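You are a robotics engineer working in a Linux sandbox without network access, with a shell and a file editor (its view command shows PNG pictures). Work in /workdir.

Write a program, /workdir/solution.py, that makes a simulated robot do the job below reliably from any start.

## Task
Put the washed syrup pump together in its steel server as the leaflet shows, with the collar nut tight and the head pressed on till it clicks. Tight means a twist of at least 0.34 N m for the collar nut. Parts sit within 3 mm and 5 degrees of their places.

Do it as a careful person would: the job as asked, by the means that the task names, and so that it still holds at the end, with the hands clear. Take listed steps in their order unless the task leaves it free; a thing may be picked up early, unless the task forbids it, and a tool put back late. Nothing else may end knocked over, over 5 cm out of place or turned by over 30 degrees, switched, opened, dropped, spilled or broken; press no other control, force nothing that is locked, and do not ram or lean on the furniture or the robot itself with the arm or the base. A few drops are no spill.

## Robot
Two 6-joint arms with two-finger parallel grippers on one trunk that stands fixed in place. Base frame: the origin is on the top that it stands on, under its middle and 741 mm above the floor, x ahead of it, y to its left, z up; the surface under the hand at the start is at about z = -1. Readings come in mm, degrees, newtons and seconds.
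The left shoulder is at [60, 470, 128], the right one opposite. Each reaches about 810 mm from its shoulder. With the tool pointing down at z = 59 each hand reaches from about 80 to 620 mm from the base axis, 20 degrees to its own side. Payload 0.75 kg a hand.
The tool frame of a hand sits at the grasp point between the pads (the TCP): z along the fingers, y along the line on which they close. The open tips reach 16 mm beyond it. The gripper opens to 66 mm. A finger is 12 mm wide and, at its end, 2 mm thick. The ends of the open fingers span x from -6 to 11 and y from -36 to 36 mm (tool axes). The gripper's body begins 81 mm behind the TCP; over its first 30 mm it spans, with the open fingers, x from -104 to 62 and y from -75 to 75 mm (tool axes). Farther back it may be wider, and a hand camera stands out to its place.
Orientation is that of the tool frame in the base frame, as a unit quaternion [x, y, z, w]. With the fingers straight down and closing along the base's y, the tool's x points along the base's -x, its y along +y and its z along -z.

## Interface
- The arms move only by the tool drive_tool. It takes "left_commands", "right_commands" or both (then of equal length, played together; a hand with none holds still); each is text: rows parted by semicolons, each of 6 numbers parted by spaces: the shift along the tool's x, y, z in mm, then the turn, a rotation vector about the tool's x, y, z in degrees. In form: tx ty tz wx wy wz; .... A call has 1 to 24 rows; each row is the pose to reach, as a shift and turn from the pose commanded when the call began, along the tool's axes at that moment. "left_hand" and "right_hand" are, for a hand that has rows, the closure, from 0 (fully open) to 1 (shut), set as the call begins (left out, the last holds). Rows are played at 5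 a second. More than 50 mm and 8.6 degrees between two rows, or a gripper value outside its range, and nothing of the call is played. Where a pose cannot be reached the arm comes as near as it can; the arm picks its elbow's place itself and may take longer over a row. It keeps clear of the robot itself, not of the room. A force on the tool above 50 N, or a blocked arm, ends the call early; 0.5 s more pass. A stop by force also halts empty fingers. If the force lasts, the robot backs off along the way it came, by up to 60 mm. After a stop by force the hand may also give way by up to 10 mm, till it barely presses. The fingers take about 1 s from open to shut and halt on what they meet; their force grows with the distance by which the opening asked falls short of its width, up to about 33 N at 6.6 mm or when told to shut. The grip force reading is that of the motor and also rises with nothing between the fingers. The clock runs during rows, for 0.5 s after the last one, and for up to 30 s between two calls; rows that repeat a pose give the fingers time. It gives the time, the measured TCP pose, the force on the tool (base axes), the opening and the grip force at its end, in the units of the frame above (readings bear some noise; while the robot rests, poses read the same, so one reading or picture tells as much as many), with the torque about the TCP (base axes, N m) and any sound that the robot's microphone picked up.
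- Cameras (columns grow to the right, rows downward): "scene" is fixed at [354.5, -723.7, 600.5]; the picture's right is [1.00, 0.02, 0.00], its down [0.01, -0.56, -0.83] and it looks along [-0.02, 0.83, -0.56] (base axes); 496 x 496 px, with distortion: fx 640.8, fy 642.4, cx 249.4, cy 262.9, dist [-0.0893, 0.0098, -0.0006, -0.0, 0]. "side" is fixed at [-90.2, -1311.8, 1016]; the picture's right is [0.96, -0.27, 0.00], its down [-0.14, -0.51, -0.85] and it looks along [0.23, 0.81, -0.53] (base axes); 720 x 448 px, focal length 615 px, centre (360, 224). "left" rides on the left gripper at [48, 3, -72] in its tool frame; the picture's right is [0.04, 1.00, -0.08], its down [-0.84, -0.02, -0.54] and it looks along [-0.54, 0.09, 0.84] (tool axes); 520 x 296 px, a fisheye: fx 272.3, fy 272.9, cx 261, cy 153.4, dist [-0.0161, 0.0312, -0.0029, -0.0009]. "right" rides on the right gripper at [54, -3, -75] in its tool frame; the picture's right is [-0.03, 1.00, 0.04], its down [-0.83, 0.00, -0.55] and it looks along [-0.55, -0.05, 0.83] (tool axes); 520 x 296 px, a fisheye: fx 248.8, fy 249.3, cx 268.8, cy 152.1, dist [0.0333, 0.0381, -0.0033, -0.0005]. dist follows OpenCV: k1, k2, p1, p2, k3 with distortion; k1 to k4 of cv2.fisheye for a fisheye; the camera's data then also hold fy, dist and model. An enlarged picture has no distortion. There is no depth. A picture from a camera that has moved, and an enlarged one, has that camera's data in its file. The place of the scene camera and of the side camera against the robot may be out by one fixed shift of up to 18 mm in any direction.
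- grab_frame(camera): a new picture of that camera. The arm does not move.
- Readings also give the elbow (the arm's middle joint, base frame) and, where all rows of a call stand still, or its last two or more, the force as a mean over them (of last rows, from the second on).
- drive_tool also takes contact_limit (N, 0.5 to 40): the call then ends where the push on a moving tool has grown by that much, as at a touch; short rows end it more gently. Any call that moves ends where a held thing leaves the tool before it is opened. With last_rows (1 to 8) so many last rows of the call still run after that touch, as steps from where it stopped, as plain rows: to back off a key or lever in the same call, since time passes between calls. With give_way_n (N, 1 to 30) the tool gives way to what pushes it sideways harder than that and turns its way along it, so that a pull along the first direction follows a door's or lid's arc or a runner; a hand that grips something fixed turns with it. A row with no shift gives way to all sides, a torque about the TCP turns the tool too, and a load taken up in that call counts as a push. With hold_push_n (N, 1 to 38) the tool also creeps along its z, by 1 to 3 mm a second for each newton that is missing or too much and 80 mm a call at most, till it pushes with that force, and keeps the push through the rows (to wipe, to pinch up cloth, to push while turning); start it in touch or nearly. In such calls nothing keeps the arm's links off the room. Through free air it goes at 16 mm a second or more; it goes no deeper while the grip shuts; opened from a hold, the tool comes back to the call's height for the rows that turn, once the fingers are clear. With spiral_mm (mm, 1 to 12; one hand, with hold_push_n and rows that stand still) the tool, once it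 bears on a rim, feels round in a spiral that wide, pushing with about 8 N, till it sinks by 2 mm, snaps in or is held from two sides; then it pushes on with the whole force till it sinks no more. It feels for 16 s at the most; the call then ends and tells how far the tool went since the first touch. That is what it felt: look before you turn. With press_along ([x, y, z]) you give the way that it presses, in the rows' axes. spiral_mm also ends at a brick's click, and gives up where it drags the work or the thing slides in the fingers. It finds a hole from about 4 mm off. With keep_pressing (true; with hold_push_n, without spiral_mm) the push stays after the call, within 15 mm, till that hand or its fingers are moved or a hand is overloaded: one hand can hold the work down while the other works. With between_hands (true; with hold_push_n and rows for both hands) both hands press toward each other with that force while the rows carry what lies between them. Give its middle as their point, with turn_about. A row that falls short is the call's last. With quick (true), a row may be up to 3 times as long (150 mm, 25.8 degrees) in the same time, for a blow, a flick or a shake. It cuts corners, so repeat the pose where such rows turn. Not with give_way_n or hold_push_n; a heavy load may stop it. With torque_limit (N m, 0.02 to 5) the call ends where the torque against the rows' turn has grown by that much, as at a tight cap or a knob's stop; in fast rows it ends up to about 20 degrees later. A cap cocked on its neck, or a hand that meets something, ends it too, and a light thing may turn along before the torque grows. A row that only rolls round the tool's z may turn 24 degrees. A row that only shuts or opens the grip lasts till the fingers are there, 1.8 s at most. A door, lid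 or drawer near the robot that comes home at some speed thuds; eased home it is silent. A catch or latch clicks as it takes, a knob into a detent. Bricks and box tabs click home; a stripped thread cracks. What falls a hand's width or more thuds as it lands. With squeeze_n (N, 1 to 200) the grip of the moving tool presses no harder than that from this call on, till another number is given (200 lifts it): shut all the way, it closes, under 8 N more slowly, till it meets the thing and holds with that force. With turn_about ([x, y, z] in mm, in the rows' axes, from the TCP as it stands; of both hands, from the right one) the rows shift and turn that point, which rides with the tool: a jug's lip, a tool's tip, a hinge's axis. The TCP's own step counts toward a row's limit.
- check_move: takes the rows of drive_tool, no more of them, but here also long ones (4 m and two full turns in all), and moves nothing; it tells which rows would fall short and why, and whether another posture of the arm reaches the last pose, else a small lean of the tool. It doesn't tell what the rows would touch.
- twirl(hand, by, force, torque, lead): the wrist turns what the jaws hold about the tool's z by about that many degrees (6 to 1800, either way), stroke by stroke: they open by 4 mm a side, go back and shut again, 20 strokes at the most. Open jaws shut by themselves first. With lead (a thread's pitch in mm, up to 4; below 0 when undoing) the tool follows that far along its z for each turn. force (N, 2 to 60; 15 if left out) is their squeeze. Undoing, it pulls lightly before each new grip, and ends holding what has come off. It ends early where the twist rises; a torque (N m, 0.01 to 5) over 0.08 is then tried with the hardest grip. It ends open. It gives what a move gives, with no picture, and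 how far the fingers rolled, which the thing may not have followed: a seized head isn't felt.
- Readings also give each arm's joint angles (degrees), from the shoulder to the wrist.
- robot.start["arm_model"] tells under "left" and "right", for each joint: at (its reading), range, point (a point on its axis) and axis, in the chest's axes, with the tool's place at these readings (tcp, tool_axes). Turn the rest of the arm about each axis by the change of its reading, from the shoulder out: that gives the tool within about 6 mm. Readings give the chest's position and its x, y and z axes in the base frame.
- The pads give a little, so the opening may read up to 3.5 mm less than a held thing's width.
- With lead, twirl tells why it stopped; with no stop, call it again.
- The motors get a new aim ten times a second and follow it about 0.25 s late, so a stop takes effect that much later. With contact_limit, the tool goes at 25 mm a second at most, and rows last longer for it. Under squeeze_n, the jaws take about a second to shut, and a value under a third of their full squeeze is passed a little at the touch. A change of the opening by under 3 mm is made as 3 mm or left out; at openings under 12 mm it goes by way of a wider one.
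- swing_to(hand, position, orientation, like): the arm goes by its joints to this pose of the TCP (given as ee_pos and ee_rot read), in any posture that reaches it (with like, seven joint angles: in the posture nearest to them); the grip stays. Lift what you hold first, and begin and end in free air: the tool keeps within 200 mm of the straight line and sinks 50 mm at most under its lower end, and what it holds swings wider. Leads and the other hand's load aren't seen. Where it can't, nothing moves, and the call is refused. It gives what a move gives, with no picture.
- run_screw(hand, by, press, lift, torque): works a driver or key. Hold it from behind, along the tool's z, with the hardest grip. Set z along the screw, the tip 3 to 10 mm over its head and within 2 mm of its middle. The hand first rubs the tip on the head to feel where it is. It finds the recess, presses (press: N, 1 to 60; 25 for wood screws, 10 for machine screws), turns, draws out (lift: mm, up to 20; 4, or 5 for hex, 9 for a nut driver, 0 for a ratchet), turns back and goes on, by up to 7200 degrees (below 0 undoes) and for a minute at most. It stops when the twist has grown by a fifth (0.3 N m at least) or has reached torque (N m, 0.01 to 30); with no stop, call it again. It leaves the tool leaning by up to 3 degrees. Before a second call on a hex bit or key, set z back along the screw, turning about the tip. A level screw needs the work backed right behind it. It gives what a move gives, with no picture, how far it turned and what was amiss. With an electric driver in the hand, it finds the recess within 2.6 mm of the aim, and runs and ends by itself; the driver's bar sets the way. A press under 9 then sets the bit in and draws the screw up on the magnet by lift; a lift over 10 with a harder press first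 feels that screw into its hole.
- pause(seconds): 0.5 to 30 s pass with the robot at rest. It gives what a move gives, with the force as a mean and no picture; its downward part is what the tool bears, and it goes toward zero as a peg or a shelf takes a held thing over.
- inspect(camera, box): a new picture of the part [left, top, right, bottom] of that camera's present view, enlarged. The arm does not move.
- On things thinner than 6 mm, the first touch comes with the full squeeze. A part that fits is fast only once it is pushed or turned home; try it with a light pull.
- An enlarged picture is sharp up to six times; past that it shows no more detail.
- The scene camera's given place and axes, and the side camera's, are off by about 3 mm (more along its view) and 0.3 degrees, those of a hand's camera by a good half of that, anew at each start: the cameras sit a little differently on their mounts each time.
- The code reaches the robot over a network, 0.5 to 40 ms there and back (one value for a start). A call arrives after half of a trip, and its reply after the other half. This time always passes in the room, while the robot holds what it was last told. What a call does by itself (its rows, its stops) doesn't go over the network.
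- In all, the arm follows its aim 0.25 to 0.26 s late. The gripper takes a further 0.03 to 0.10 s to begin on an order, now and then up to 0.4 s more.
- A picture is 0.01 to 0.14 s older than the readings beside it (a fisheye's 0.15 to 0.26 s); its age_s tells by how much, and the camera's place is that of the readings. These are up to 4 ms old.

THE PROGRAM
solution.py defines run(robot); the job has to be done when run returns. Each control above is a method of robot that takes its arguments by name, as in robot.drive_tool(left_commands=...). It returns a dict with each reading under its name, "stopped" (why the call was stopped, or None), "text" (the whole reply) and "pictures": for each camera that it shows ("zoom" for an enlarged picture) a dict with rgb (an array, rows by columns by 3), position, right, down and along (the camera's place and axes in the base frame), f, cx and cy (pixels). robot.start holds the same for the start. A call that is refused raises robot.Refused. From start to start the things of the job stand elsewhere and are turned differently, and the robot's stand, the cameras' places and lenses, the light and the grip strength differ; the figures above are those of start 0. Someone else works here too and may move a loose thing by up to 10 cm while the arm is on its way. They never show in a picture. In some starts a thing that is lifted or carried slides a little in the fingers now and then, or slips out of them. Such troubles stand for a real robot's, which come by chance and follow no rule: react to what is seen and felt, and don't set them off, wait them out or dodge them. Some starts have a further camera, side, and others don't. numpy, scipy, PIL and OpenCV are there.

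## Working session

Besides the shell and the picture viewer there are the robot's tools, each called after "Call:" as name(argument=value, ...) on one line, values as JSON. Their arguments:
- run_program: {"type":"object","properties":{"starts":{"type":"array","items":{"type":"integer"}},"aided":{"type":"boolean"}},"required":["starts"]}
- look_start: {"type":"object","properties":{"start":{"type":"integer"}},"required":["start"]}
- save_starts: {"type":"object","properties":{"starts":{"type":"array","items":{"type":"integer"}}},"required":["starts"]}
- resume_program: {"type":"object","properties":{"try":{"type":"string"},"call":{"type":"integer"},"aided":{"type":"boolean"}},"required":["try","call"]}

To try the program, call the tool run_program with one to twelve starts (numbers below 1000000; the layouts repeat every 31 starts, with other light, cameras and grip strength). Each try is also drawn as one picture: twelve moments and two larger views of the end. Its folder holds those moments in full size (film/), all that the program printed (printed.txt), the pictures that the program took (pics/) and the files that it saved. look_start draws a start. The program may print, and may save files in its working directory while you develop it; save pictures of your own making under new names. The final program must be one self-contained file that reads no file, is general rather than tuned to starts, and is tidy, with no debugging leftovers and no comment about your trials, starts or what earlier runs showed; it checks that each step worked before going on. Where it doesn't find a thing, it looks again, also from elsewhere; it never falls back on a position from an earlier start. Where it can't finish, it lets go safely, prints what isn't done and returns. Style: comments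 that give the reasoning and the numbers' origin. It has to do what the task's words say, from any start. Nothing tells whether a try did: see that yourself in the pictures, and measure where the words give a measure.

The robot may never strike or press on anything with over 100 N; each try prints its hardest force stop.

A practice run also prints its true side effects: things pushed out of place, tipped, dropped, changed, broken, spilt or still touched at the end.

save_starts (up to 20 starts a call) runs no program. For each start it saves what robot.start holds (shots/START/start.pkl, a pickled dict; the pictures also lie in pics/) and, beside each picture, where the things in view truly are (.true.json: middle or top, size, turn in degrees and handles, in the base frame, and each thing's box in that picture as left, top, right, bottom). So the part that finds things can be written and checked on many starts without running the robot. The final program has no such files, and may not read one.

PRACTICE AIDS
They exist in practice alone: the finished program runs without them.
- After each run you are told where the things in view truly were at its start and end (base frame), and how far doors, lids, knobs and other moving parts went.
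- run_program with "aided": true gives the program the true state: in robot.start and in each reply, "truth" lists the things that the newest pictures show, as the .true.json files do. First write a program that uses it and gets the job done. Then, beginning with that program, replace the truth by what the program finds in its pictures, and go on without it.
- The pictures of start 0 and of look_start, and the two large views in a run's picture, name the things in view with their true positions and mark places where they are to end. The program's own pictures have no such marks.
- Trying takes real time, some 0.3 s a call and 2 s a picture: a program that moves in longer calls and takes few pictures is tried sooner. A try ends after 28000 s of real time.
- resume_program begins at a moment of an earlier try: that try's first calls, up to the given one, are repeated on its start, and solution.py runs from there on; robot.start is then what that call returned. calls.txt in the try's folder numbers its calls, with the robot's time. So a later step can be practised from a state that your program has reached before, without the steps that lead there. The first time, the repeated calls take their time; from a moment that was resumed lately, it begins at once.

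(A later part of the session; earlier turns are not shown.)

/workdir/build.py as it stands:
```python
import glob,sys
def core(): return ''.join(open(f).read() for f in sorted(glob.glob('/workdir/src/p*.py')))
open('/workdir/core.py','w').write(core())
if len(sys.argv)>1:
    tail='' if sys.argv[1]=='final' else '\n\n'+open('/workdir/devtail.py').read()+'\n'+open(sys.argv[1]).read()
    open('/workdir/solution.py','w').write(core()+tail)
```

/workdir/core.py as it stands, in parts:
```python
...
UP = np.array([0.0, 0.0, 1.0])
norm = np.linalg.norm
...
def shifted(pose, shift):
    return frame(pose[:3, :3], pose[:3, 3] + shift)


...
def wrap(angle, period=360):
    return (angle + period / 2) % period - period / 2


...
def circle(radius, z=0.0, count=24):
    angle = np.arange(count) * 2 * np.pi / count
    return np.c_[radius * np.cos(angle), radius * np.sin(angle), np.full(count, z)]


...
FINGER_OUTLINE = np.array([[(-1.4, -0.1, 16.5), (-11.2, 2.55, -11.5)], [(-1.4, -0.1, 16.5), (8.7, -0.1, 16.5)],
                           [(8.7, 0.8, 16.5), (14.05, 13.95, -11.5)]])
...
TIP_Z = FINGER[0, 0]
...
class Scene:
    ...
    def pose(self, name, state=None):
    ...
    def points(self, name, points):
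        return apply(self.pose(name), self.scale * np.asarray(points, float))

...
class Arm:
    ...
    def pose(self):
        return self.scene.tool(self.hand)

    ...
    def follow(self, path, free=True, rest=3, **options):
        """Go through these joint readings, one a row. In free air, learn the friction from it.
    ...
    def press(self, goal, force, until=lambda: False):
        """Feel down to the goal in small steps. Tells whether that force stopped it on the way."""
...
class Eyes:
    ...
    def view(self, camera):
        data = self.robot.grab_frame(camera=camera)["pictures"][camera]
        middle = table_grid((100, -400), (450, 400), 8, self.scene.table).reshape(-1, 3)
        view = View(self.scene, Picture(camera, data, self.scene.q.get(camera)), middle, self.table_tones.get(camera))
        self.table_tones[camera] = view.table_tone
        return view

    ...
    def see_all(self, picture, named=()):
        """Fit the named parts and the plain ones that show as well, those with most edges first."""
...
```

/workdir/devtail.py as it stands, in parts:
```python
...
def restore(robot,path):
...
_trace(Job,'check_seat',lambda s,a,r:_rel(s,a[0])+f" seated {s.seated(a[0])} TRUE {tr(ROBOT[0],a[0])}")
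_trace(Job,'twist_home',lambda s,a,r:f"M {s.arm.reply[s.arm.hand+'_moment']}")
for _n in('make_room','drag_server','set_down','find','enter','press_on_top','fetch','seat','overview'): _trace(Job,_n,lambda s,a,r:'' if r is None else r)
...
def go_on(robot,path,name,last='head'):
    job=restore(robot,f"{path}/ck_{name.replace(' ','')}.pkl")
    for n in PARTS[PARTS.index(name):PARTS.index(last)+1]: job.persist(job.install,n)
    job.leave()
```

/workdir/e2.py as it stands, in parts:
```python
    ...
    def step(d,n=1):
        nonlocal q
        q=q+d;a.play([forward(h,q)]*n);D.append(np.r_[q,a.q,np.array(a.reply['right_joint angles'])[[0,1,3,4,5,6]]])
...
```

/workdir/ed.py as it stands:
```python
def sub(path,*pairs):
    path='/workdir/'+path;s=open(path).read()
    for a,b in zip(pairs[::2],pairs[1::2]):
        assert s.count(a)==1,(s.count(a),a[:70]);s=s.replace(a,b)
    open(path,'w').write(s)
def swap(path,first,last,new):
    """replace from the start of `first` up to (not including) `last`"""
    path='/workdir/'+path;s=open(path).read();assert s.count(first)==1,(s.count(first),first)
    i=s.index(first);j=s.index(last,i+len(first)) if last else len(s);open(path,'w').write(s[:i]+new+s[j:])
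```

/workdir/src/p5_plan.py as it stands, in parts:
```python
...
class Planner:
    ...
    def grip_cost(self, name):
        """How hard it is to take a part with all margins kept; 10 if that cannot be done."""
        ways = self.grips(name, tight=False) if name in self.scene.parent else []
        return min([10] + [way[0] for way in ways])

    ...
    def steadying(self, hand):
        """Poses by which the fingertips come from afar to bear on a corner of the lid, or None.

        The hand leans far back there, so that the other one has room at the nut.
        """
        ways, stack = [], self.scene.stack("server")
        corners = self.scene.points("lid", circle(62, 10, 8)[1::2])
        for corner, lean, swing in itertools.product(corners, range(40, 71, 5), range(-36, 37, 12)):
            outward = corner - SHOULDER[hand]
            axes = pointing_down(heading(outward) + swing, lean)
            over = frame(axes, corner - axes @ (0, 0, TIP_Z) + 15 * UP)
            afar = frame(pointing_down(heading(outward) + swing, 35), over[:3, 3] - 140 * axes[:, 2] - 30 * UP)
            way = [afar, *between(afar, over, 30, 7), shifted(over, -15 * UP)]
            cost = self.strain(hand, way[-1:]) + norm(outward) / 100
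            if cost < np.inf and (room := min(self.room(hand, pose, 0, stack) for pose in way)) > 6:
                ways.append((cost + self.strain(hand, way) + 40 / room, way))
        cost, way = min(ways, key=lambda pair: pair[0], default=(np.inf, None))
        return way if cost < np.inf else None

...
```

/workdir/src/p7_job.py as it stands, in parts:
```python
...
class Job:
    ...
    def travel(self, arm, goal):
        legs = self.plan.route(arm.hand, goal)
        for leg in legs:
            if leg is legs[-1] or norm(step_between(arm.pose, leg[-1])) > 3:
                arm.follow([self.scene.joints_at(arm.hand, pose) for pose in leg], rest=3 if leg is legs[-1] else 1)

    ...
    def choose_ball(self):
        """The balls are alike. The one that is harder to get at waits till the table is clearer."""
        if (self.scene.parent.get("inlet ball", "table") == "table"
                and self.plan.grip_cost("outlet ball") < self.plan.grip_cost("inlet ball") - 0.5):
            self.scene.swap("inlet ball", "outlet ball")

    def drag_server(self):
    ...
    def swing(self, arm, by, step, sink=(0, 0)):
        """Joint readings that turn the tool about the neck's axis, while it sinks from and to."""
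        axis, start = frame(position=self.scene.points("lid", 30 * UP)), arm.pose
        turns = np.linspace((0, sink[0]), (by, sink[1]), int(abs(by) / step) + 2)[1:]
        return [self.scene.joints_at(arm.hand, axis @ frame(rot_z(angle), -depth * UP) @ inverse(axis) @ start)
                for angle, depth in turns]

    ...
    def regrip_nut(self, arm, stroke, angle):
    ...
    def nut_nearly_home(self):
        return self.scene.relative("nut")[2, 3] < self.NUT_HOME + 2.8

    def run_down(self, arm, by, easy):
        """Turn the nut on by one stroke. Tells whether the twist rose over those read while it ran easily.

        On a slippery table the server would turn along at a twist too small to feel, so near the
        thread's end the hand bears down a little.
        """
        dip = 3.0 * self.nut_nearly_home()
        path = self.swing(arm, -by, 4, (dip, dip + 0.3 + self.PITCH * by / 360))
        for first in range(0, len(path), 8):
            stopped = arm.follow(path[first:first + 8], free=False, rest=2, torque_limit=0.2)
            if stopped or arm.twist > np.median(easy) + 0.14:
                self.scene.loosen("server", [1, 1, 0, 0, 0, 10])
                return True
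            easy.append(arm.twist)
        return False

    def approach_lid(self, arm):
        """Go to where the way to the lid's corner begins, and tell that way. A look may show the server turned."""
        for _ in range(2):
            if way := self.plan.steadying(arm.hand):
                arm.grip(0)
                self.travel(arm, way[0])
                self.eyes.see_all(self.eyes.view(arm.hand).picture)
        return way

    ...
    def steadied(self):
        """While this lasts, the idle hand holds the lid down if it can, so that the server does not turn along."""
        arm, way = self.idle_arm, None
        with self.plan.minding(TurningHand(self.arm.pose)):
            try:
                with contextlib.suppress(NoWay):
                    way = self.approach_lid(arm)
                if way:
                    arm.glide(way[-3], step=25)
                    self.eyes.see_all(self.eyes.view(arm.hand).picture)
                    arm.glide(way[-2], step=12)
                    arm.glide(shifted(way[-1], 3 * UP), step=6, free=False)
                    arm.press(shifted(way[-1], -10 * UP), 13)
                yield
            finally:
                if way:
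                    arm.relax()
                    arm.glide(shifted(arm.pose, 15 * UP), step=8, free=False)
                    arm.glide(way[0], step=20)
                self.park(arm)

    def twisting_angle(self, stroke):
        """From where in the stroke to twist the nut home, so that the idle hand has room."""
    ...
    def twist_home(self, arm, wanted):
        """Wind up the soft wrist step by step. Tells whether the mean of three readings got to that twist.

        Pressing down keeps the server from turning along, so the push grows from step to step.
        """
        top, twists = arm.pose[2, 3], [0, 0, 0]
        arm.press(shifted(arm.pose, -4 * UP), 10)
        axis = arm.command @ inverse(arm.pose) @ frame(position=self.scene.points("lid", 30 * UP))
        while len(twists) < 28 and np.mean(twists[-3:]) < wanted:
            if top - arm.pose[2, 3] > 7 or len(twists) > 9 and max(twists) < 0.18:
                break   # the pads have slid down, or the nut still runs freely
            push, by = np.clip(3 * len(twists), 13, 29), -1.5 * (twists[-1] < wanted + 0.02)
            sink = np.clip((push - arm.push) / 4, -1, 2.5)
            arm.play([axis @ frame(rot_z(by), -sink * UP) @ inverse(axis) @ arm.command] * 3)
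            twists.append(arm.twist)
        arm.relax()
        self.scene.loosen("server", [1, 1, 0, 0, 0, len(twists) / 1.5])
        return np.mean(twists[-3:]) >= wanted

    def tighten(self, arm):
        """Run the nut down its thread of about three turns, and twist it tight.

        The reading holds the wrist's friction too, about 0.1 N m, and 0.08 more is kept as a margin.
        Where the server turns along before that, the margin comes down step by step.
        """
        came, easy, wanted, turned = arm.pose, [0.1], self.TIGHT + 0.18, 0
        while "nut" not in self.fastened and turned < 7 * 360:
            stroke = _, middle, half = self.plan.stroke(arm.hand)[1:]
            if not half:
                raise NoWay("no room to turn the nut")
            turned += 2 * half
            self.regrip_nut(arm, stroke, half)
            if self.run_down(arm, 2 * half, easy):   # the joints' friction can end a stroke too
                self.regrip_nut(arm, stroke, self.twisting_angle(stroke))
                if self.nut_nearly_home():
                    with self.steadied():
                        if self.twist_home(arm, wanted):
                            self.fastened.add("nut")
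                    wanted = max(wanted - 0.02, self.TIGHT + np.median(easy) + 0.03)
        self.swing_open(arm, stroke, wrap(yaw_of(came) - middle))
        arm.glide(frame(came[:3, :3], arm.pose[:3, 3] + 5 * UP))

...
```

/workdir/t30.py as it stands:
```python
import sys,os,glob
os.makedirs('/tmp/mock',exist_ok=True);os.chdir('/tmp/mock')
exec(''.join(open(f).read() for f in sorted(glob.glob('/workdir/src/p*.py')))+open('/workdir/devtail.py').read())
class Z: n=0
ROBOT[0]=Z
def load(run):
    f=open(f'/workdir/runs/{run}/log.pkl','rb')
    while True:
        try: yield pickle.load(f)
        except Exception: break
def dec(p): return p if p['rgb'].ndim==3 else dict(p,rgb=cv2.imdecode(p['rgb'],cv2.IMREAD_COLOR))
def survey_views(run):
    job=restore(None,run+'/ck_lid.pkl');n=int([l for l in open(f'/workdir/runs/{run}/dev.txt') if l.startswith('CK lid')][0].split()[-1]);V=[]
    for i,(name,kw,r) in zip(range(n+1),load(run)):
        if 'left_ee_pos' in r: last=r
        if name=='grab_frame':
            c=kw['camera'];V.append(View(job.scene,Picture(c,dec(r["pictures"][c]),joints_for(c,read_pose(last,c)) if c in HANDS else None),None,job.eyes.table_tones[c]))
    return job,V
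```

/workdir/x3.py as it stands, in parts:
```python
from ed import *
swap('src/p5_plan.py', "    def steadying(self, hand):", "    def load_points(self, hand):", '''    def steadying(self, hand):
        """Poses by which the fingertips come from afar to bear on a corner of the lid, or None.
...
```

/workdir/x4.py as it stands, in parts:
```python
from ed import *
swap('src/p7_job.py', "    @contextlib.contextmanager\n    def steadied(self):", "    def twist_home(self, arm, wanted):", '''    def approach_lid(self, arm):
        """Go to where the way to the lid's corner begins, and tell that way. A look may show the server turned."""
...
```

```bash
cd /workdir; sed -n 1,359p src/p3_filter.py
```

```text
# ---------------------------------------------------------------------------------------------
# The filter: where everything is, and how wrong the arms and cameras read
# ---------------------------------------------------------------------------------------------

PARTS = ("server", "lid", "cylinder", "inlet ball", "spring", "plunger", "nut", "ring",
         "outlet ball", "head")   # in the leaflet's order


def shape_of(name):
    return SHAPES[name.split()[-1]]


class Fit:
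    """How well a part's outline lay on a picture: the share of its samples that met an edge."""

    def __init__(self, share=0.0, samples=0, surprise=0.0, state=None, spread=None, shape=Shape):
        self.share, self.samples, self.surprise = share, samples, surprise
        self.state, self.spread = state, spread
        # It takes less to correct a part where it is expected than to tell it from all other things.
        self.fair = bool(samples >= 20 and share >= 0.75 * shape.SURE and surprise < 5)
        self.sure = bool(samples >= 50 and share >= shape.SURE and surprise < 5)

    def __bool__(self):
        return self.fair


class Scene:
    """An extended Kalman filter over small corrections to all poses."""

    # Standard deviations. Those of the cameras and arms follow the task's description.
    ARM_DOUBT = {"joints": [0.8, 1, 1, 3, 3, 3], "sag": [0.8] * 3, "base": [7] * 3 + [0.4] * 3,
                 "tip": [2.5] * 3, "local": [0.7] * 3 + [0.15] * 3, "mount": [1.3] * 3 + [0.2] * 3}
    LOCAL_RANGE = 150.0   # travel after which the unexplained rest of an arm's error is new
    # Play of the seated parts: shifts, and turns about a point 30 mm up, where the plunger is guided.
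    PLAY = {"lid": [0.8, 0.8, 0, 0, 0, 0.5], "cylinder": [0.25, 0.25, 0.1, 0, 0, 0], "nut": [0.3, 0.3, 0.3, 0, 0, 0],
            "plunger": [0.3, 0.3, 0.6, 1.3, 1.3, 0], "ring": [0.5, 0.5, 0, 0, 0, 0]}

    def __init__(self, start):
        doubts = {"scale": [0.025], "table": [6.0], "scene": [9] * 3 + [0.3] * 3, "side": [9] * 3 + [0.3] * 3}
        doubts.update({(hand, key): doubt for hand in HANDS for key, doubt in self.ARM_DOUBT.items()})
        doubts.update({name: [0] * 6 for name in PARTS})
        ends = np.cumsum([len(doubt) for doubt in doubts.values()])
        self.slot = {key: np.arange(end - len(doubt), end) for (key, doubt), end in zip(doubts.items(), ends)}
        self.state = np.zeros(ends[-1])
        self.state[self.slot["scale"]], self.state[self.slot["table"]] = 0.985, -4.0
        self.spread = np.diag(np.concatenate(list(doubts.values())) ** 2.0)
        self.parent, self.nominal = {}, {}   # a part rests on "table", on a part, or is in a hand
        self.pinned = {}
        self.q = {hand: joints_for(hand, read_pose(start, hand)) for hand in HANDS}
        self.opening = {hand: start[hand + "_opening"] for hand in HANDS}
        self.mount = {hand: inverse(read_pose(start, hand)) @ Picture(hand, start["pictures"][hand]).given
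                      for hand in HANDS}
        self.random = np.random.default_rng(0)

    # ----- poses -----

    def value(self, key, state=None):
        return (self.state if state is None else state)[self.slot[key]]

    @property
    def scale(self):
        return self.value("scale")[0]

    @property
    def table(self):
        return self.value("table")[0]

    def tool(self, hand, q=None, state=None):
        """Where the tool truly is when the motors read q."""
        q = self.q[hand] if q is None else q
        joints, sag, base, tip, local = (self.value((hand, key), state)
                                         for key in ("joints", "sag", "base", "tip", "local"))
        true = q + joints
        levers = np.sin(np.radians([q[1] + UPPER_ARM_SKEW, q[1] + q[2], q[1] + q[2] + q[4]]))
        true[[1, 2, 4]] += sag * levers
        foot = frame(position=SHOULDER[hand])
        return nudged(nudged(foot, base) @ inverse(foot) @ forward(hand, true) @ frame(position=tip), local)

    def joints_at(self, hand, pose):
        """The motor readings at which the tool is truly at the pose.

        The elbow is never stretched, since it could come back bent the other way.
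        """
        read = pose
        for _ in range(3):
            q = joints_for(hand, read)
            read = forward(hand, q) @ inverse(self.tool(hand, q)) @ pose
        return joints_for(hand, read, least_bend=9)

    def eye(self, picture, state=None):
        if picture.camera in HANDS:
            mount = nudged(self.mount[picture.camera], self.value((picture.camera, "mount"), state))
            return self.tool(picture.camera, picture.q, state) @ mount
        return nudged(picture.given, self.value(picture.camera, state))

    def relative(self, name, state=None):
        """A part's pose on its parent."""
        return nudged(self.nominal[name], self.value(name, state))

    def pose(self, name, state=None):
        if name in HANDS:
            return self.tool(name, state=state)
        pose, parent = self.relative(name, state), self.parent[name]
        if parent == "table":
            return shifted(pose, self.value("table", state) * UP)
        if parent not in HANDS:
            pose[:3, 3] *= self.value("scale", state)
        return self.pose(parent, state) @ pose

    def points(self, name, points):
        return apply(self.pose(name), self.scale * np.asarray(points, float))

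    def stack(self, name):
        """A part and all that rests on it."""
        return [name] + [top for rider, parent in self.parent.items() if parent == name for top in self.stack(rider)]

    def held_by(self, hand):
        return next((name for name, parent in self.parent.items() if parent == hand), None)

    # ----- changes -----

    def put(self, name, parent, pose, doubt, pivot=(0, 0, 0)):
        """Place a part anew. Its doubts are shifts and turns about the pivot, in the parent's axes."""
        slot = self.slot[name]
        self.parent[name], self.nominal[name] = parent, pose
        self.state[slot] = self.spread[slot, :] = self.spread[:, slot] = 0
        self.loosen(name, doubt, pivot)

    def loosen(self, name, doubt, pivot=(0, 0, 0)):
        modes = np.eye(6)
        lever = self.relative(name)[:3, :3] @ -np.asarray(pivot, float)
        modes[:3, 3:] = np.radians(np.cross(np.eye(3), lever).T)
        modes = modes * doubt
        if not shape_of(name).period:   # a round part's turn about its axis cannot be seen
            axis = self.relative(name)[:3, 2]
            modes[3:] -= np.outer(axis, axis @ modes[3:])
        self.spread[np.ix_(self.slot[name], self.slot[name])] += modes @ modes.T

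    def doubt_turn(self, name, angle):
        """Take a part's turn about its own axis as unknown by this much, whatever was known before."""
        spin = np.zeros(len(self.state))
        spin[self.slot[name][3:]] = self.relative(name)[:3, 2]
        others = np.eye(len(spin)) - np.outer(spin, spin)
        self.spread = others @ self.spread @ others + angle ** 2 * np.outer(spin, spin)

    def pin(self, name, height):
        """From now on a part counts as lying square at this height on its parent, within its play."""
        yaw = heading(self.relative(name)[:, 0])
        self.pinned[name] = frame(rot_z(yaw - wrap(yaw, 90)), height * UP)
        self.shaken()

    def shaken(self, times=1.0):
        """After a touch, the server may have slid and its parts lie anywhere within their play."""
        self.loosen("server", times * np.array([1, 1, 0, 0, 0, 1.5]))
        for name, seat in self.pinned.items():
            self.put(name, self.parent[name], seat, self.PLAY[name], 30 * UP)

    def doubt_arm(self, hand, times):
        slot = self.slot[hand, "local"]
        self.spread[slot, slot] += np.square(times * np.array(self.ARM_DOUBT["local"]))

    def forget(self, name):
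        self.parent.pop(name, None)

    def swap(self, one, other):
        for entries in (self.slot, self.parent, self.nominal):
            entries.update({b: entries.pop(a) for a, b in ((one, other), (other, one)) if a in entries})

    def snapshot(self):
        return self.state.copy(), self.spread.copy(), dict(self.parent), dict(self.nominal)

    def revert(self, snapshot):
        self.state, self.spread, self.parent, self.nominal = (item.copy() for item in snapshot)

    def moved(self, hand, q):
        """Take a new reading. The farther the arm went, the less its local error is known."""
        step = step_between(forward(hand, self.q[hand]), forward(hand, q))
        kept = np.exp(-(norm(step[:3]) + 2 * norm(step[3:]) + 0.3) / self.LOCAL_RANGE)
        slot = self.slot[hand, "local"]
        self.state[slot] *= kept
        self.spread[slot, :] *= kept
        self.spread[:, slot] *= kept
        self.spread[slot, slot] += (1 - kept ** 2) * np.square(self.ARM_DOUBT["local"])
        self.q[hand] = q

    # ----- pictures -----

    def in_camera(self, picture, name, state):
        """Pose in the camera's frame and scale of a part, or of a hand's fingers."""
        scale = 1.0 if name in HANDS else self.value("scale", state)[0]
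        return inverse(self.eye(picture, state)) @ self.pose(name, state), scale

    def sensitivity(self, picture, name):
        """How that pose (6 rows) and scale (1 row) change with the state."""
        owners, link = {"scale", "table", picture.camera}, name
        while link is not None:
            owners.add(link)
            link = self.parent.get(link)
        pose, scale = self.in_camera(picture, name, self.state)
        rows = np.zeros((7, len(self.state)))
        for key, slot in self.slot.items():
            if (key[0] if isinstance(key, tuple) else key) in owners:
                for index in slot:
                    state = self.state.copy()
                    state[index] += 1e-3
                    other, other_scale = self.in_camera(picture, name, state)
                    rows[:, index] = np.r_[step_between(pose, other), other_scale / scale - 1] / 1e-3
        if name not in HANDS and not self.looks_of(name).period:   # a round part tells nothing of the server's turn
            rows[:, self.slot["server"][5]] = 0
        return rows

    def hidden(self, picture, points, but=(), state=None):
        """Whether other parts or the camera's own fingers stand before points in the base frame."""
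        eye = self.eye(picture, state)[:3, 3]
        hidden = np.zeros(len(points), bool)
        for other in self.parent:
            if other not in but:
                back = inverse(self.pose(other, state))
                hidden |= shape_of(other).hides(apply(back, eye) / self.scale,
                                                apply(back, points) / self.scale, Shape.SKIN)
        if picture.camera in HANDS and picture.camera not in but:
            back = inverse(self.tool(picture.camera, picture.q, state))
            hidden |= fingers_hide(apply(back, eye), apply(back, points), self.opening[picture.camera])
        return hidden

    def looks_of(self, name):
        if name.endswith("ball") and self.parent[name] != "table":
            return SHAPES["lifted ball"]
        return SHAPES["neck"] if name == "lid" and name in self.pinned else shape_of(name)

    def samples(self, picture, name, state):
        """The visible edge samples in the camera's frame: origin, points, normals, curve numbers."""
        pose, scale = self.in_camera(picture, name, state)
        if name in HANDS:
            points, tangents, curves = finger_edges(self.opening[name])
        else:
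            points, tangents, curves = self.looks_of(name).edges(inverse(pose)[:3, 3] / scale)
        points = apply(pose, scale * points)
        seen = picture.holds(picture.project(points))
        seen[seen] = ~self.hidden(picture, apply(self.eye(picture, state), points[seen]), (name,), state)
        points = points[seen]
        return pose[:3, 3], points, picture.normals(points, tangents[seen] @ pose[:3, :3].T), curves[seen]

    def coarse_step(self, picture, origin, points, normals, doubt):
        """The best of many poses drawn from the doubt, narrowed down round by round."""
        pick = self.random.permutation(len(points))[:130]
        points, normals = points[pick], normals[pick]
        values, vectors = np.linalg.eigh(doubt)
        root = vectors * np.sqrt(np.maximum(values, 0))
        # Order the modes by how far they move the outline, in pixels.
        _, reach, modes = np.linalg.svd(pixel_rates(picture, origin, points).reshape(-1, 7) @ root,
                                        full_matrices=False)
        reach, root = reach / np.sqrt(len(points)), root @ modes.T
        if reach[0] < 0.8:
            return np.zeros(7)
        tolerance = max(2.0, reach[0] / 6)
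        draws = 1.4 * self.random.standard_normal((int(np.clip(150 * reach[0], 600, 5000)), 7))
        for _ in range(int(np.log(tolerance / 1.5) / np.log(1.5)) + 3):
            steps = draws @ root.T
            turns = Rotation.from_rotvec(steps[:, 3:6], degrees=True).as_matrix() * (1 + steps[:, 6, None, None])
            pixels = picture.project((points - origin) @ turns.transpose(0, 2, 1) + origin + steps[:, None, :3])
            score = (np.exp(-0.5 * (picture.edge_distance(pixels, normals) / tolerance) ** 2).mean(axis=1)
                     - 0.004 * (draws ** 2).sum(axis=1))
            best = draws[np.argsort(-score)[:60]]
            jitter = np.minimum(0.5, 0.8 * tolerance / (reach + 1e-9))
            draws = np.vstack([best, best.repeat(20, axis=0) + jitter * self.random.standard_normal((1200, 7))])
            tolerance = max(1.3, tolerance / 1.5)
        return root @ best[0]

    def fit(self, picture, name):
        """Lay a part's outline on the picture, without changing the filter yet."""
        origin, points, normals, _ = self.samples(picture, name, self.state)
        if len(points) < 20:
            return Fit()
        rows = self.sensitivity(picture, name)
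        cross = self.spread @ rows.T
        doubt = rows @ cross
        units = np.array([1, 1, 1, 1, 1, 1, 0.01])
        weight = np.linalg.inv(doubt + np.diag(1e-6 * units ** 2))
        state = self.state + cross @ weight @ self.coarse_step(picture, origin, points, normals, doubt)
        shape = Shape if name in HANDS else shape_of(name)
        rough = shape.ROUGH * picture.data["f"] / np.median(norm(points, axis=1))
        for reach in max(1.3, 1.3 * rough) * np.array([3.0, 2.3, 1.9, 1.55, 1.55]):
            origin, points, normals, curves = self.samples(picture, name, state)
            if len(points) < 20:
                return Fit()
            offsets, found = picture.nearest_edge(picture.project(points), normals, reach)
            rates = np.einsum("ni,nik->nk", normals, pixel_rates(picture, origin, points))
            # A curve errs as a whole (by its roughness and 0.4 px of blur), so however many
            # samples it has, it counts as six at most.
            weights = found * np.minimum(1, 6 / np.bincount(curves)[curves]) / (0.4 ** 2 + rough ** 2)
            weights = weights / (1 + (2.5 * offsets / reach) ** 2)
            information = rates.T @ (weights[:, None] * rates)
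            gain = cross @ np.linalg.inv(np.eye(7) + information @ doubt)
            state = self.state + gain @ (rates.T @ (weights * offsets) + information @ rows @ (state - self.state))
        step = rows @ (state - self.state)
        spread = self.spread - gain @ information @ cross.T
        return Fit(np.mean(found & (abs(offsets) < reach / 1.55)), len(points), np.sqrt(step @ weight @ step),
                   state, (spread + spread.T) / 2, shape)

    def fit_any_turn(self, picture, name):
        """The best fit from eight turns, since the spring's coils look alike. It is left at that turn."""
        self.doubt_turn(name, 20)
        fits = []
        for _ in range(8):
            self.nominal[name] = self.nominal[name] @ frame(rot_z(45))
            fits.append((self.fit(picture, name), self.nominal[name]))
        best, self.nominal[name] = max(fits, key=lambda pair: (bool(pair[0]), pair[0].share))
        return best

    def fit_rolled(self, picture, name):
        """The head may roll between the pads. Only the spout shows that, with a tenth of the samples,
        and glare on it can fake some degrees. So a new turn has to fit clearly better."""
        kept, spread = self.fit(picture, name), self.spread
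        self.doubt_turn(name, 8)
        rolled, self.spread = self.fit(picture, name), spread
        return rolled if rolled.share > kept.share + 0.04 else kept

    def see(self, picture, name, surprise=5.0):
        """Fit a part and learn from it, if it lies within so many deviations of its expected place."""
        if name == "spring" and self.parent[name] not in HANDS:
            fit = self.fit_any_turn(picture, name)
        elif name == "head" and self.parent[name] != "table":
            fit = self.fit_rolled(picture, name)
        else:
            fit = self.fit(picture, name)
        if fit and fit.surprise < surprise:
            self.state, self.spread = fit.state, fit.spread
        return fit

    def middle_in(self, picture, name):
        """The pixel of a part's middle, and how it changes with the state."""
        pose, scale = self.in_camera(picture, name, self.state)
        middle = apply(pose, [scale * shape_of(name).height / 2 * UP])
        rates = pixel_rates(picture, pose[:3, 3], middle)[0]
        return picture.project(middle)[0], rates @ self.sensitivity(picture, name)

    def doubt_in(self, picture, name):
        """By how many pixels a part may lie off its expected place in a picture."""
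        rows = self.middle_in(picture, name)[1]
        return np.sqrt(np.trace(rows @ self.spread @ rows.T))

    def sighted(self, picture, name, pixel):
        """What follows if a part's middle shows at this pixel, give or take two."""
        expected, rows = self.middle_in(picture, name)
        cross, miss = self.spread @ rows.T, pixel - expected
        weight = np.linalg.inv(rows @ cross + 2.0 ** 2 * np.eye(2))
        return Fit(surprise=np.sqrt(miss @ weight @ miss), state=self.state + cross @ weight @ miss,
                   spread=self.spread - cross @ weight @ cross.T)


def pixel_rates(picture, origin, points):
    """Pixel motion of points per mm of shift, degree of turn and unit of growth about the origin."""
    arms = points - origin
    motions = [*np.eye(3), *(np.radians(np.cross(axis, arms)) for axis in np.eye(3)), arms]
    pixels = picture.project(points)
    return np.stack([(picture.project(points + 1e-3 * motion) - pixels) / 1e-3 for motion in motions], -1)
```

```bash
cd /workdir; cat > t70.py <<'E'
exec(open('/workdir/t30.py').read())
for run in sys.argv[1:]:
    out=[];last=None
    for i,(n,kw,r) in enumerate(load(run)):
        if n=='drive_tool' and 'refused' not in r:
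            h='left' if 'left_commands' in kw else 'right'
            y={t['name']:t['yaw'] for t in r.get('truth',[])}
            lid=y.get('server lid')
            if 'torque_limit' in kw:
                d=wrap(lid-last) if lid is not None and last is not None else 0
                out.append(f"{'|' if out and i!=pi+1 else ''}{r[h+'_moment'][2]*100:.0f}/{r[h+'_force'][2]:.0f}"+(f"[{d:.0f}]" if abs(d)>1 else '')+('S' if r['stopped'] else ''));pi=i
            last=lid if lid is not None else last
    print(run,' '.join(out))
E
python3 t70.py 051_start285 050_start285 050_start280 050_start279 $(cd runs; ls -d 048* 045*)
```

```text
051_start285 3/-0 5/0 2/-0 5/1 5/1 7/0 |4/-0 2/1 3/0 4/0 5/-0 4/-0 |4/-0 4/0 2/-1 3/1 2/0 4/-1 |2/3 4/1 4/2 4/3 3/2 1/4 |2/6 8/3 5/1 6/2 -2/-0S |3/3 13/2[-8] 21/-3[-29] |-11/1[-11]S
050_start285 4/1 3/-1 6/2 4/1 6/-0 1/-1 |5/-0 7/0 1/1 0/2 0/-1 6/0 |4/0 4/0 5/0 6/1 4/0 2/1 |5/2 5/12 0/0 2/0 4/4 6/-3 |1/-0 2/1 3/-0 -1/2 3/4 4/4 |23/2[-10] |-13/1[-8]S |-19/-1[-4]S |-10/-0[-11]S |-8/2[-9]S |-23/3[-5]S
050_start280 5/-0 6/0 3/1 4/-0 4/-0 4/2 |7/-1 4/-0 5/1 3/1 4/2 4/1 |7/0 7/0 8/2 7/2 2/2 7/2 |7/5 4/0 5/-0 0/-0 2/2 0/1 |6/-0 2/-0 1/-0 6/-0 2/-0 5/3 |27/2 |-9/2S
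050_start279 7/2 3/2 8/1 5/0 7/-0 5/-2 |7/-1 4/2 6/0 7/2 7/1 5/2 |7/0 6/1 6/5 5/1 7/-0 1/1 |7/10 6/7 4/8 9/7 7/9 3/9 |4/8 4/6 10/12 5/5 10/6 10/7 |7/7 22/7
045_start156 6/0 6/0 4/-0 8/0 8/0 7/0 |7/-0 6/0 6/-1 6/1 7/-0 2/-0 |4/1 5/0 5/-0 8/3 7/-0 7/1 |0/1 8/2 4/2 6/4 4/0 5/-1 |5/8 4/2 4/4 1/0 2/1 6/1 |27/3
045_start157 9/-0 10/2 5/0 10/0 8/0 7/-0 |11/1 7/-0 7/-0 9/-0 12/-0 15/0 |12/-0 13/-1 5/-0 13/-0 11/0 12/0 |15/0 10/0 4/-0 7/0 16/0 11/-0 |14/1 10/1 3/-1 5/1 13/-1 11/-0 |14/0 9/1 0/-1 11/-1 11/-1 10/0 |14/1 9/2 3/3 11/3 13/3 11/1 |2/-1 -28/-3S
045_start189 
045_start190 5/-4 9/-3 7/12 10/2[-3] 9/1 7/1 |5/0[-2] 7/-0 4/1 2/-1 2/0 -5/-0S |7/-0 5/-0 7/1 3/2 6/1 2/1 |-2/0 5/0 6/-0 8/2 7/1 9/1 |5/-0 5/1 7/4 10/3 7/5 7/3 |5/1 3/0 1/0 5/1 5/2 7/3 |8/1 22/2[-11]
045_start193 3/2 1/1 9/0 7/0 |7/3 3/1 9/-0 7/0 |6/2 4/-2 7/-1 8/-2 |5/4 3/4 10/1 12/-1 |-7/-5S |4/2 4/1 9/-0 -3/5 |5/3 5/2 4/3 10/3 |7/3 3/4 7/3 11/3 |2/0 6/1 19/-0[-8] 28/1[-23] |-13/-5[-4]S |-15/-0[-3]S
045_start195 0/0 7/2 5/-1 2/1 4/1 6/-1 |5/0 9/-0 1/-0 8/0 4/0 4/1 |4/0 2/0 5/4 3/-1 3/0 4/-0 |6/-0 4/-1 6/1 5/1 4/-0 6/2 |5/2 4/1 5/3 8/3 8/5 2/4 |3/1 1/1 6/2 5/3 7/3 5/4 |-31/1S
045_start196 
045_start197 10/0 5/1 0/1 6/-0 3/-0 6/0 |5/4 5/1 3/4 1/0 8/0 6/-1 |6/2 7/2 5/1 7/0 5/-1 6/-0 |1/3 7/3 6/7 10/14 6/-0 6/-0 |3/0 9/2 6/2 6/0 6/1 6/4 |10/5 9/3 4/4 8/5 5/2 7/2 |4/7 6/5 6/5 4/2 7/-0 5/1 |6/4S |-27/2S
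045_start198 5/-1 4/-0 6/1 7/1 0/1 7/2 |7/0 1/1 6/0 4/-0 6/2 7/2 |6/1 2/0 -2/0 1/1 4/2 3/2 |2/0 7/-1 7/0 6/2 3/1 6/-0 |3/4 7/2 5/1 3/5 5/5 7/4 |7/9 5/2 5/4 8/3 7/5 6/4 |11/7 -50/3S
048_start230 5/4 4/1 9/-2 |6/3 4/3 4/2 |2/-6 5/3 2/1 |3/1 7/-3 4/-2 7/-3 |8/2 5/3 8/-2 5/-1 |4/4 4/0 7/0 8/-1 |5/2 5/0 10/-0 8/0 |3/3 8/1 8/1 2/1 8/1 |-4/-6S |4/3 3/1 6/-2 6/3 5/2 8/2 |6/3 6/3 7/2 17/12[-22] 25/2[-28] |-3/-6[-7]S
048_start250 13/-0 11/0 4/-0 11/0 11/0 14/0 |18/1 9/1 6/-1 11/0 9/0 13/0 |18/1 13/1 4/-0 7/-0 9/-1 12/-0 |13/1 12/2 7/1 12/-0 13/0 11/-1 |13/2 16/2 6/2 11/1 10/0 2/3 |18/5 15/3 5/-0 12/2 8/4 17/1 |14/3 11/2 7/2 10/1 12/3 16/1 |18/4 36/3[-16]
048_start253 -1/2 2/-0 3/2 3/1 3/-0 5/-1 |-2/2 1/0 3/3 1/-0 8/0 -1/2 |1/2 5/1 2/2 3/5 7/2 9/3 |2/5 4/-0 4/2 8/0 5/8 2/2 |0/2 4/1 1/2 6/1 5/1 5/0 |0/8 1/7 1/7 6/5 5/9 8/6 |7/8 3/9 3/9 -28/6S |-14/0S |-25/3S
048_start255 6/0 9/-0 11/-0 |7/1 8/0 9/-1 |4/0 6/-2 2/0 |4/1 6/0 9/0 |4/3 9/0 9/0 |5/2 10/0 5/-1 |8/3 5/0 7/0 |2/1 7/-0 7/-1 |-7/-3S |6/2 5/1 7/1 |-2/4 4/2 9/1 |-4/-0S
048_start256 3/-1 4/-4 5/5 1/1 6/-0 3/0 |4/0 3/0 2/0 5/1 7/4 7/1 |4/-0 5/0 6/-1 7/0 4/6 6/1 |-1/-0 0/-1 1/-0 7/-1 7/-0 9/2 |5/-0 6/-0 8/0 4/0 4/0 7/0 |1/3 5/0 7/2 2/2 3/0 4/2 |4/-0 7/11 3/5 4/-0 6/0 7/8 |3/2 4/1 -6/-0S
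048_start259 -3/1S |2/7 1/2 7/-0 3/-0 -7/-0S |-2/2S |-1/3 3/1 3/1 3/1 6/1 10/-1 |2/-0 3/2 5/1 7/0 6/1 8/0 |3/1 2/0 0/-1 6/11 4/12 7/-0 |1/-0 2/1 3/-5 0/-1 5/0 7/2 |4/2 1/2 4/2 5/11 4/4 3/0 |-5/4S |2/6 4/2 5/4 8/5 7/16 3/5 |-43/1S
048_start263 9/-0 7/1 3/-0 6/-0 4/1 5/1 |4/-0 5/0 4/2 3/3 8/1 4/2 |2/0 3/1 6/-0 0/12 7/1 10/-0 |5/5 4/5 7/5 7/6 8/4 7/4 |3/3 5/4 7/5 7/14 6/4 7/6 |5/4 2/4 5/5 -15/3S
048_start265 2/-1 1/-4 6/6 6/-2 5/-0 4/-2 |-1/0 4/-1 3/-0 7/0 3/0 2/2 |5/0 6/0 3/0 2/8 5/2 0/2 |7/-0 1/11 3/-0 5/0 1/-0 -1/-0 |5/-0 1/9 2/6 8/5 5/2 1/1 |1/1 3/4 4/-0 4/2 6/4 3/1 |22/6[-14]
048_start267 5/3 6/0 7/-1 5/-2 |4/1 6/-2 3/1 |6/3 1/2 10/-0 9/-1 |4/-0 7/0 8/-0 8/-3 |5/2 3/1 6/-1 10/-0 |3/2 6/-2 9/-2 7/-2 |4/3 7/-0 5/0 8/-0 |6/1 6/3 9/-1 7/0 |11/4 6/3 11/4 11/1 |7/3 5/3 9/0 10/-1 |-14/-6S
```

```bash
cd /workdir; cat ed.py; python3 - <<'E'
from ed import *
sub('src/p5_plan.py',
'''        corners = self.scene.points("lid", circle(62, 10, 8)[1::2])''',
'''        corners = self.scene.points("lid", circle(65, 10, 8)[1::2])''',
'''corner - axes @ (0, 0, TIP_Z) + 15 * UP)''','''corner - axes @ FINGER_OUTLINE[2, 0] + 12 * UP)''',
'''shifted(over, -15 * UP)]''','''shifted(over, -12 * UP)]''')
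sub('src/p7_job.py',
'''        On a slippery table the server would turn along at a twist too small to feel, so near the
        thread's end the hand bears down a little.
        """
        dip = 3.0 * self.nut_nearly_home()
        path = self.swing(arm, -by, 4, (dip, dip + 0.3 + self.PITCH * by / 360))
        for first in range(0, len(path), 8):
            stopped = arm.follow(path[first:first + 8], free=False, rest=2, torque_limit=0.2)
            if stopped or arm.twist > np.median(easy) + 0.14:
''','''        On a slippery table the server turns along at little more than 0.1 N m, so near the
        thread's end the hand bears down a little and feels more often.
        """
        dip, rows = (3, 3) if self.nut_nearly_home() else (0, 8)
        path = self.swing(arm, -by, 4, (dip, dip + 0.3 + self.PITCH * by / 360))
        for first in range(0, len(path), rows):
            stopped = arm.follow(path[first:first + rows], free=False, rest=2, torque_limit=0.3)
            if stopped or arm.twist > np.median(easy) + 0.09:
''',
'''                self.travel(arm, way[0])
                self.eyes.see_all(self.eyes.view(arm.hand).picture)
''','''                self.travel(arm, way[0])
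                self.eyes.see_all(self.eyes.view(arm.hand).picture, ["server"])
''',
'''arm.press(shifted(way[-1], -10 * UP), 13)''','''arm.press(shifted(way[-1], -6 * UP), 13)''',
'''        """Wind up the soft wrist step by step. Tells whether the mean of three readings got to that twist.
''','''        """Wind up the soft wrist step by step, up to that twist. Tells the mean of the last three readings.
''',
'''        return np.mean(twists[-3:]) >= wanted
''','''        return np.mean(twists[-3:])
''',
'''        came, easy, wanted, turned = arm.pose, [0.1], self.TIGHT + 0.18, 0
''','''        came, easy, wanted, turned, twist = arm.pose, [0.1], self.TIGHT + 0.18, 0, 0
''',
'''            self.regrip_nut(arm, stroke, half)
            if self.run_down(arm, 2 * half, easy):   # the joints' friction can end a stroke too
                self.regrip_nut(arm, stroke, self.twisting_angle(stroke))
                if self.nut_nearly_home():
                    with self.steadied():
                        if self.twist_home(arm, wanted):
                            self.fastened.add("nut")
                    wanted = max(wanted - 0.02, self.TIGHT + np.median(easy) + 0.03)
''','''            if twist < 0.25:
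                self.regrip_nut(arm, stroke, half)
                if not self.run_down(arm, 2 * half, easy):
                    continue
            self.regrip_nut(arm, stroke, self.twisting_angle(stroke))
            twist = 0
            if self.nut_nearly_home():   # the joints' friction can end a stroke too
                with self.steadied():
                    twist = self.twist_home(arm, wanted)
                    if twist >= wanted:
                        self.fastened.add("nut")
                wanted = max(wanted - 0.02 * (twist > 0.25), self.TIGHT + np.median(easy) + 0.03)
''',
'''        """The balls are alike. The one that is harder to get at waits till the table is clearer."""
        if (self.scene.parent.get("inlet ball", "table") == "table"
                and self.plan.grip_cost("outlet ball") < self.plan.grip_cost("inlet ball") - 0.5):
            self.scene.swap("inlet ball", "outlet ball")
''','''        """The balls are alike. The one that is harder to get at waits till the table is clearer,
        but not where the server would come close if it turned along with the nut."""
        def rank(name):
            cost = self.plan.grip_cost(name)
            return cost - 10 * (cost < 10 and norm((self.scene.pose(name) - self.scene.pose("server"))[:3, 3]) < 130)

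        if self.scene.parent.get("inlet ball", "table") == "table" and rank("outlet ball") < rank("inlet ball") - 0.5:
            self.scene.swap("inlet ball", "outlet ball")
''')
E
cat > e16.py <<'E'
def run(robot):
    import glob
    p=np.array(robot.start['left_ee_pos']+robot.start['right_ee_pos'])
    def d(r):
        j=restore(None,r+'/ck_nut.pkl').arm.reply
        return norm(p-np.array(j['left_ee_pos']+j['right_ee_pos']))
    go_on(robot,min(['050_start285','048_start230','045_start193','048_start265','048_start253'],key=d),'nut','nut')
E
python3 build.py e16.py; grep -h "CK nut" runs/{050_start285,048_start230,045_start193,048_start265,048_start253}/dev.txt
```

```text
def sub(path,*pairs):
    path='/workdir/'+path;s=open(path).read()
    for a,b in zip(pairs[::2],pairs[1::2]):
        assert s.count(a)==1,(s.count(a),a[:70]);s=s.replace(a,b)
    open(path,'w').write(s)
def swap(path,first,last,new):
    """replace from the start of `first` up to (not including) `last`"""
    path='/workdir/'+path;s=open(path).read();assert s.count(first)==1,(s.count(first),first)
    i=s.index(first);j=s.index(last,i+len(first)) if last else len(s);open(path,'w').write(s[:i]+new+s[j:])
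CK nut call 404
CK nut call 391
CK nut call 365
CK nut call 340
CK nut call 321
```

```bash
cd /workdir; python3 - <<'E'
from ed import *
sub('devtail.py','''f"M {s.arm.reply[s.arm.hand+'_moment']}"''','''f"M {r:.2f}"''')
E
python3 build.py e16.py
```

```text
(no output)
```

Call:
resume_program(try="050_start285", call=404, aided=true)

```text
start 285: the program ran to its end; ended at 942 s after 243 calls; force stops 0; side effects: none; picture: runs/052_start285/film.png
truly, at the start (base frame, mm): syrup server middle [416.0, -204.0, 43.0], turned -78.0 degrees; server lid middle [285.0, 200.0, 9.0], turned -1.0 degrees; pump cylinder middle [439.0, -37.0, 44.0], turned -106.0 degrees; valve ball middle [284.0, -303.0, 1.0], turned -89.0 degrees; pump spring middle [456.0, 229.0, 16.0], turned 146.0 degrees; pump plunger middle [226.0, 48.0, 45.0], turned 72.0 degrees; portion ring middle [224.0, -265.0, 1.0], turned -176.0 degrees; valve ball middle [501.0, -94.0, 1.0], turned 75.0 degrees; collar nut middle [391.0, -353.0, 5.0], turned -83.0 degrees; pump head middle [324.0, 63.0, 9.0], turned -164.0 degrees; ball rest middle [267.0, -64.0, -2.0], turned -86.0 degrees; leaflet middle [554.0, -539.0, 128.0], turned -90.0 degrees; scrap tray middle [298.0, -401.0, 5.0], turned -62.0 degrees; letter tile middle [344.0, 315.0, 2.0], turned -40.0 degrees; letter tile middle [268.0, 333.0, 2.0], turned -134.0 degrees; leaflet middle [678.0, -65.0, 128.0], turned -90.0 degrees
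truly, at the end (base frame, mm): syrup server middle [424.0, -197.0, 43.0], turned -88.0 degrees; server lid middle [425.0, -197.0, 98.0], turned -88.0 degrees; pump cylinder middle [424.0, -197.0, 72.0], turned -131.0 degrees; pump plunger middle [424.0, -197.0, 128.0], turned 27.0 degrees; portion ring middle [224.0, -265.0, 1.0], turned -176.0 degrees; valve ball middle [501.0, -94.0, 1.0], turned 75.0 degrees; collar nut middle [425.0, -197.0, 114.0], turned 49.0 degrees; pump head middle [324.0, 63.0, 9.0], turned -164.0 degrees; letter tile middle [324.0, 466.0, 2.0], turned -77.0 degrees; letter tile middle [210.0, 465.0, 2.0], turned -129.0 degrees; letter tile middle [253.0, 419.0, 2.0], turned -35.0 degrees; letter board middle [352.0, 703.0, 2.0], turned -89.0 degrees; letter tile middle [419.0, 458.0, 2.0], turned -54.0 degrees; scrap tray middle [298.0, -401.0, 5.0], turned -62.0 degrees; leaflet middle [554.0, -539.0, 128.0], turned -90.0 degrees; letter tile middle [357.0, 396.0, 2.0], turned 28.0 degrees
```

Call:
resume_program(try="048_start230", call=391, aided=true)

```text
start 230: the program ran to its end; ended at 1066 s after 329 calls; force stops 0; side effects: none; picture: runs/053_start230/film.png
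truly, at the start (base frame, mm): syrup server middle [441.0, -12.0, 41.0], turned 146.0 degrees; server lid middle [385.0, 259.0, 7.0], turned -75.0 degrees; pump cylinder middle [446.0, 159.0, 42.0], turned -161.0 degrees; valve ball middle [323.0, -10.0, -1.0], turned -49.0 degrees; pump spring middle [502.0, 256.0, 14.0], turned 173.0 degrees; pump plunger middle [306.0, -43.0, 43.0], turned -41.0 degrees; portion ring middle [447.0, -202.0, -1.0], turned -106.0 degrees; valve ball middle [190.0, 39.0, -1.0], turned -28.0 degrees; collar nut middle [389.0, -188.0, 4.0], turned 149.0 degrees; pump head middle [304.0, -191.0, 7.0], turned -7.0 degrees; ball rest middle [269.0, 30.0, -3.0], turned -86.0 degrees; scrap tray middle [223.0, -352.0, 4.0], turned -64.0 degrees; letter tile middle [222.0, 365.0, 0.0], turned -105.0 degrees; letter tile middle [318.0, 394.0, 0.0], turned -76.0 degrees; leaflet middle [687.0, 132.0, 130.0], turned -82.0 degrees; letter tile middle [378.0, 451.0, 0.0], turned 8.0 degrees
truly, at the end (base frame, mm): syrup server middle [448.0, 39.0, 41.0], turned 112.0 degrees; server lid middle [448.0, 39.0, 96.0], turned -159.0 degrees; pump cylinder middle [449.0, 40.0, 70.0], turned -159.0 degrees; valve ball middle [323.0, -10.0, -1.0], turned -49.0 degrees; pump spring middle [449.0, 40.0, 54.0], turned 118.0 degrees; pump plunger middle [449.0, 39.0, 125.0], turned -59.0 degrees; portion ring middle [447.0, -202.0, -1.0], turned -106.0 degrees; valve ball middle [449.0, 40.0, 32.0], turned 113.0 degrees; collar nut middle [448.0, 39.0, 112.0], turned 148.0 degrees; pump head middle [304.0, -191.0, 7.0], turned -7.0 degrees; letter tile middle [250.0, 539.0, 0.0], turned -118.0 degrees; letter tile middle [307.0, 486.0, 0.0], turned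 -106.0 degrees; letter tile middle [189.0, 498.0, 0.0], turned 24.0 degrees; letter tile middle [378.0, 451.0, 0.0], turned 8.0 degrees; letter tile middle [318.0, 394.0, 0.0], turned -76.0 degrees; letter tile middle [222.0, 365.0, 0.0], turned -105.0 degrees
```

Call:
resume_program(try="045_start193", call=365, aided=true)

```text
start 193: the program crashed; ended at 490 s after 0 calls; force stops 0; side effects: none; picture: runs/054_start193/film.png
truly, at the start (base frame, mm): syrup server middle [455.0, -27.0, 40.0], turned 98.0 degrees; server lid middle [509.0, 223.0, 6.0], turned 3.0 degrees; pump cylinder middle [242.0, 12.0, 41.0], turned 86.0 degrees; valve ball middle [150.0, -122.0, -3.0], turned -43.0 degrees; pump spring middle [361.0, 166.0, 13.0], turned 149.0 degrees; pump plunger middle [319.0, -352.0, 42.0], turned 157.0 degrees; portion ring middle [469.0, -343.0, -2.0], turned 4.0 degrees; valve ball middle [430.0, -160.0, -3.0], turned -134.0 degrees; collar nut middle [307.0, -79.0, 2.0], turned -79.0 degrees; pump head middle [342.0, -182.0, 6.0], turned 161.0 degrees; letter tile middle [309.0, 217.0, -2.0], turned -87.0 degrees; ball rest middle [221.0, -77.0, -5.0], turned -112.0 degrees; letter tile middle [170.0, 265.0, -2.0], turned -130.0 degrees; letter tile middle [377.0, 336.0, -2.0], turned 4.0 degrees; letter tile middle [265.0, 339.0, -2.0], turned -108.0 degrees; letter tile middle [484.0, 327.0, -2.0], turned -76.0 degrees
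truly, at the end (base frame, mm): syrup server middle [455.0, -28.0, 40.0], turned 97.0 degrees; server lid middle [456.0, -28.0, 96.0], turned 8.0 degrees; pump cylinder middle [456.0, -28.0, 70.0], turned 62.0 degrees; valve ball middle [456.0, -28.0, 31.0], turned -11.0 degrees; pump spring middle [457.0, -28.0, 53.0], turned 133.0 degrees; pump plunger middle [456.0, -28.0, 126.0], turned -180.0 degrees; portion ring middle [469.0, -343.0, -2.0], turned 4.0 degrees; valve ball middle [430.0, -160.0, -3.0], turned -134.0 degrees; collar nut middle [307.0, -79.0, 2.0], turned -79.0 degrees; pump head middle [342.0, -182.0, 6.0], turned 161.0 degrees; leaflet middle [646.0, -133.0, 133.0], turned -88.0 degrees; letter board middle [344.0, 641.0, 0.0], turned -97.0 degrees; ball rest middle [221.0, -77.0, -5.0], turned -112.0 degrees; letter tile middle [272.0, 411.0, -2.0], turned -120.0 degrees; letter tile middle [352.0, 406.0, -2.0], turned -71.0 degrees; letter tile middle [309.0, 217.0, -2.0], turned -87.0 degrees
Traceback (most recent call last):
  File "solution.py", line 2838, in run
    go_on(robot,min(['050_start285','048_start230','045_start193','048_start265','048_start253'],key=d),'nut','nut')
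    ~~~~~^^^^^^^^^^^^^^^^^^^^^^^^^^^^^^^^^^^^^^^^^^^^^^^^^^^^^^^^^^^^^^^^^^^^^^^^^^^^^^^^^^^^^^^^^^^^^^^^^^^^^^^^^^^
  File "solution.py", line 2829, in go_on
    for n in PARTS[PARTS.index(name):PARTS.index(last)+1]: job.persist(job.install,n)
                                                           ~~~~~~~~~~~^^^^^^^^^^^^^^^
  File "solution.py", line 2824, in persist
    _persist(self,step,name)
    ~~~~~~~~^^^^^^^^^^^^^^^^
  File "solution.py", line 2664, in persist
    return step(*arguments)
  File "solution.py", line 2651, in install
    self.fetch(name)
    ~~~~~~~~~~^^^^^^
  File "solution.py", line 2786, in g
    try: r=f(self,*a,**k)
           ~^^^^^^^^^^^^^
  File "solution.py", line 2246, in fetch
    if self.scene.parent[name] == "table" and self.plan.grip_cost(name) == 10:
                                              ~~~~~~~~~~~~~~~~~~~^^^^^^
  File "solution.py", line 1359, in grip_cost
    ways = self.grips(name, tight=False) if name in self.scene.parent else []
           ~~~~~~~~~~^^^^^^^^^^^^^^^^^^^
  File "solution.py", line 1347, in grips
    cost += (self.pick_cost(hand, name, pose, doubt)
             ~~~~~~~~~~~~~~^^^^^^^^^^^^^^^^^^^^^^^^^
  File "solution.py", line 1294, in pick_cost
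    return self.strain(hand, poses, name) + 6 / (room - 1)
           ~~~~~~~~~~~^^^^^^^^^^^^^^^^^^^
  File "solution.py", line 1260, in strain
    if spare < 0 or load > self.most_load:
                           ^^^^^^^^^^^^^^
AttributeError: 'Planner' object has no attribute 'most_load'
```

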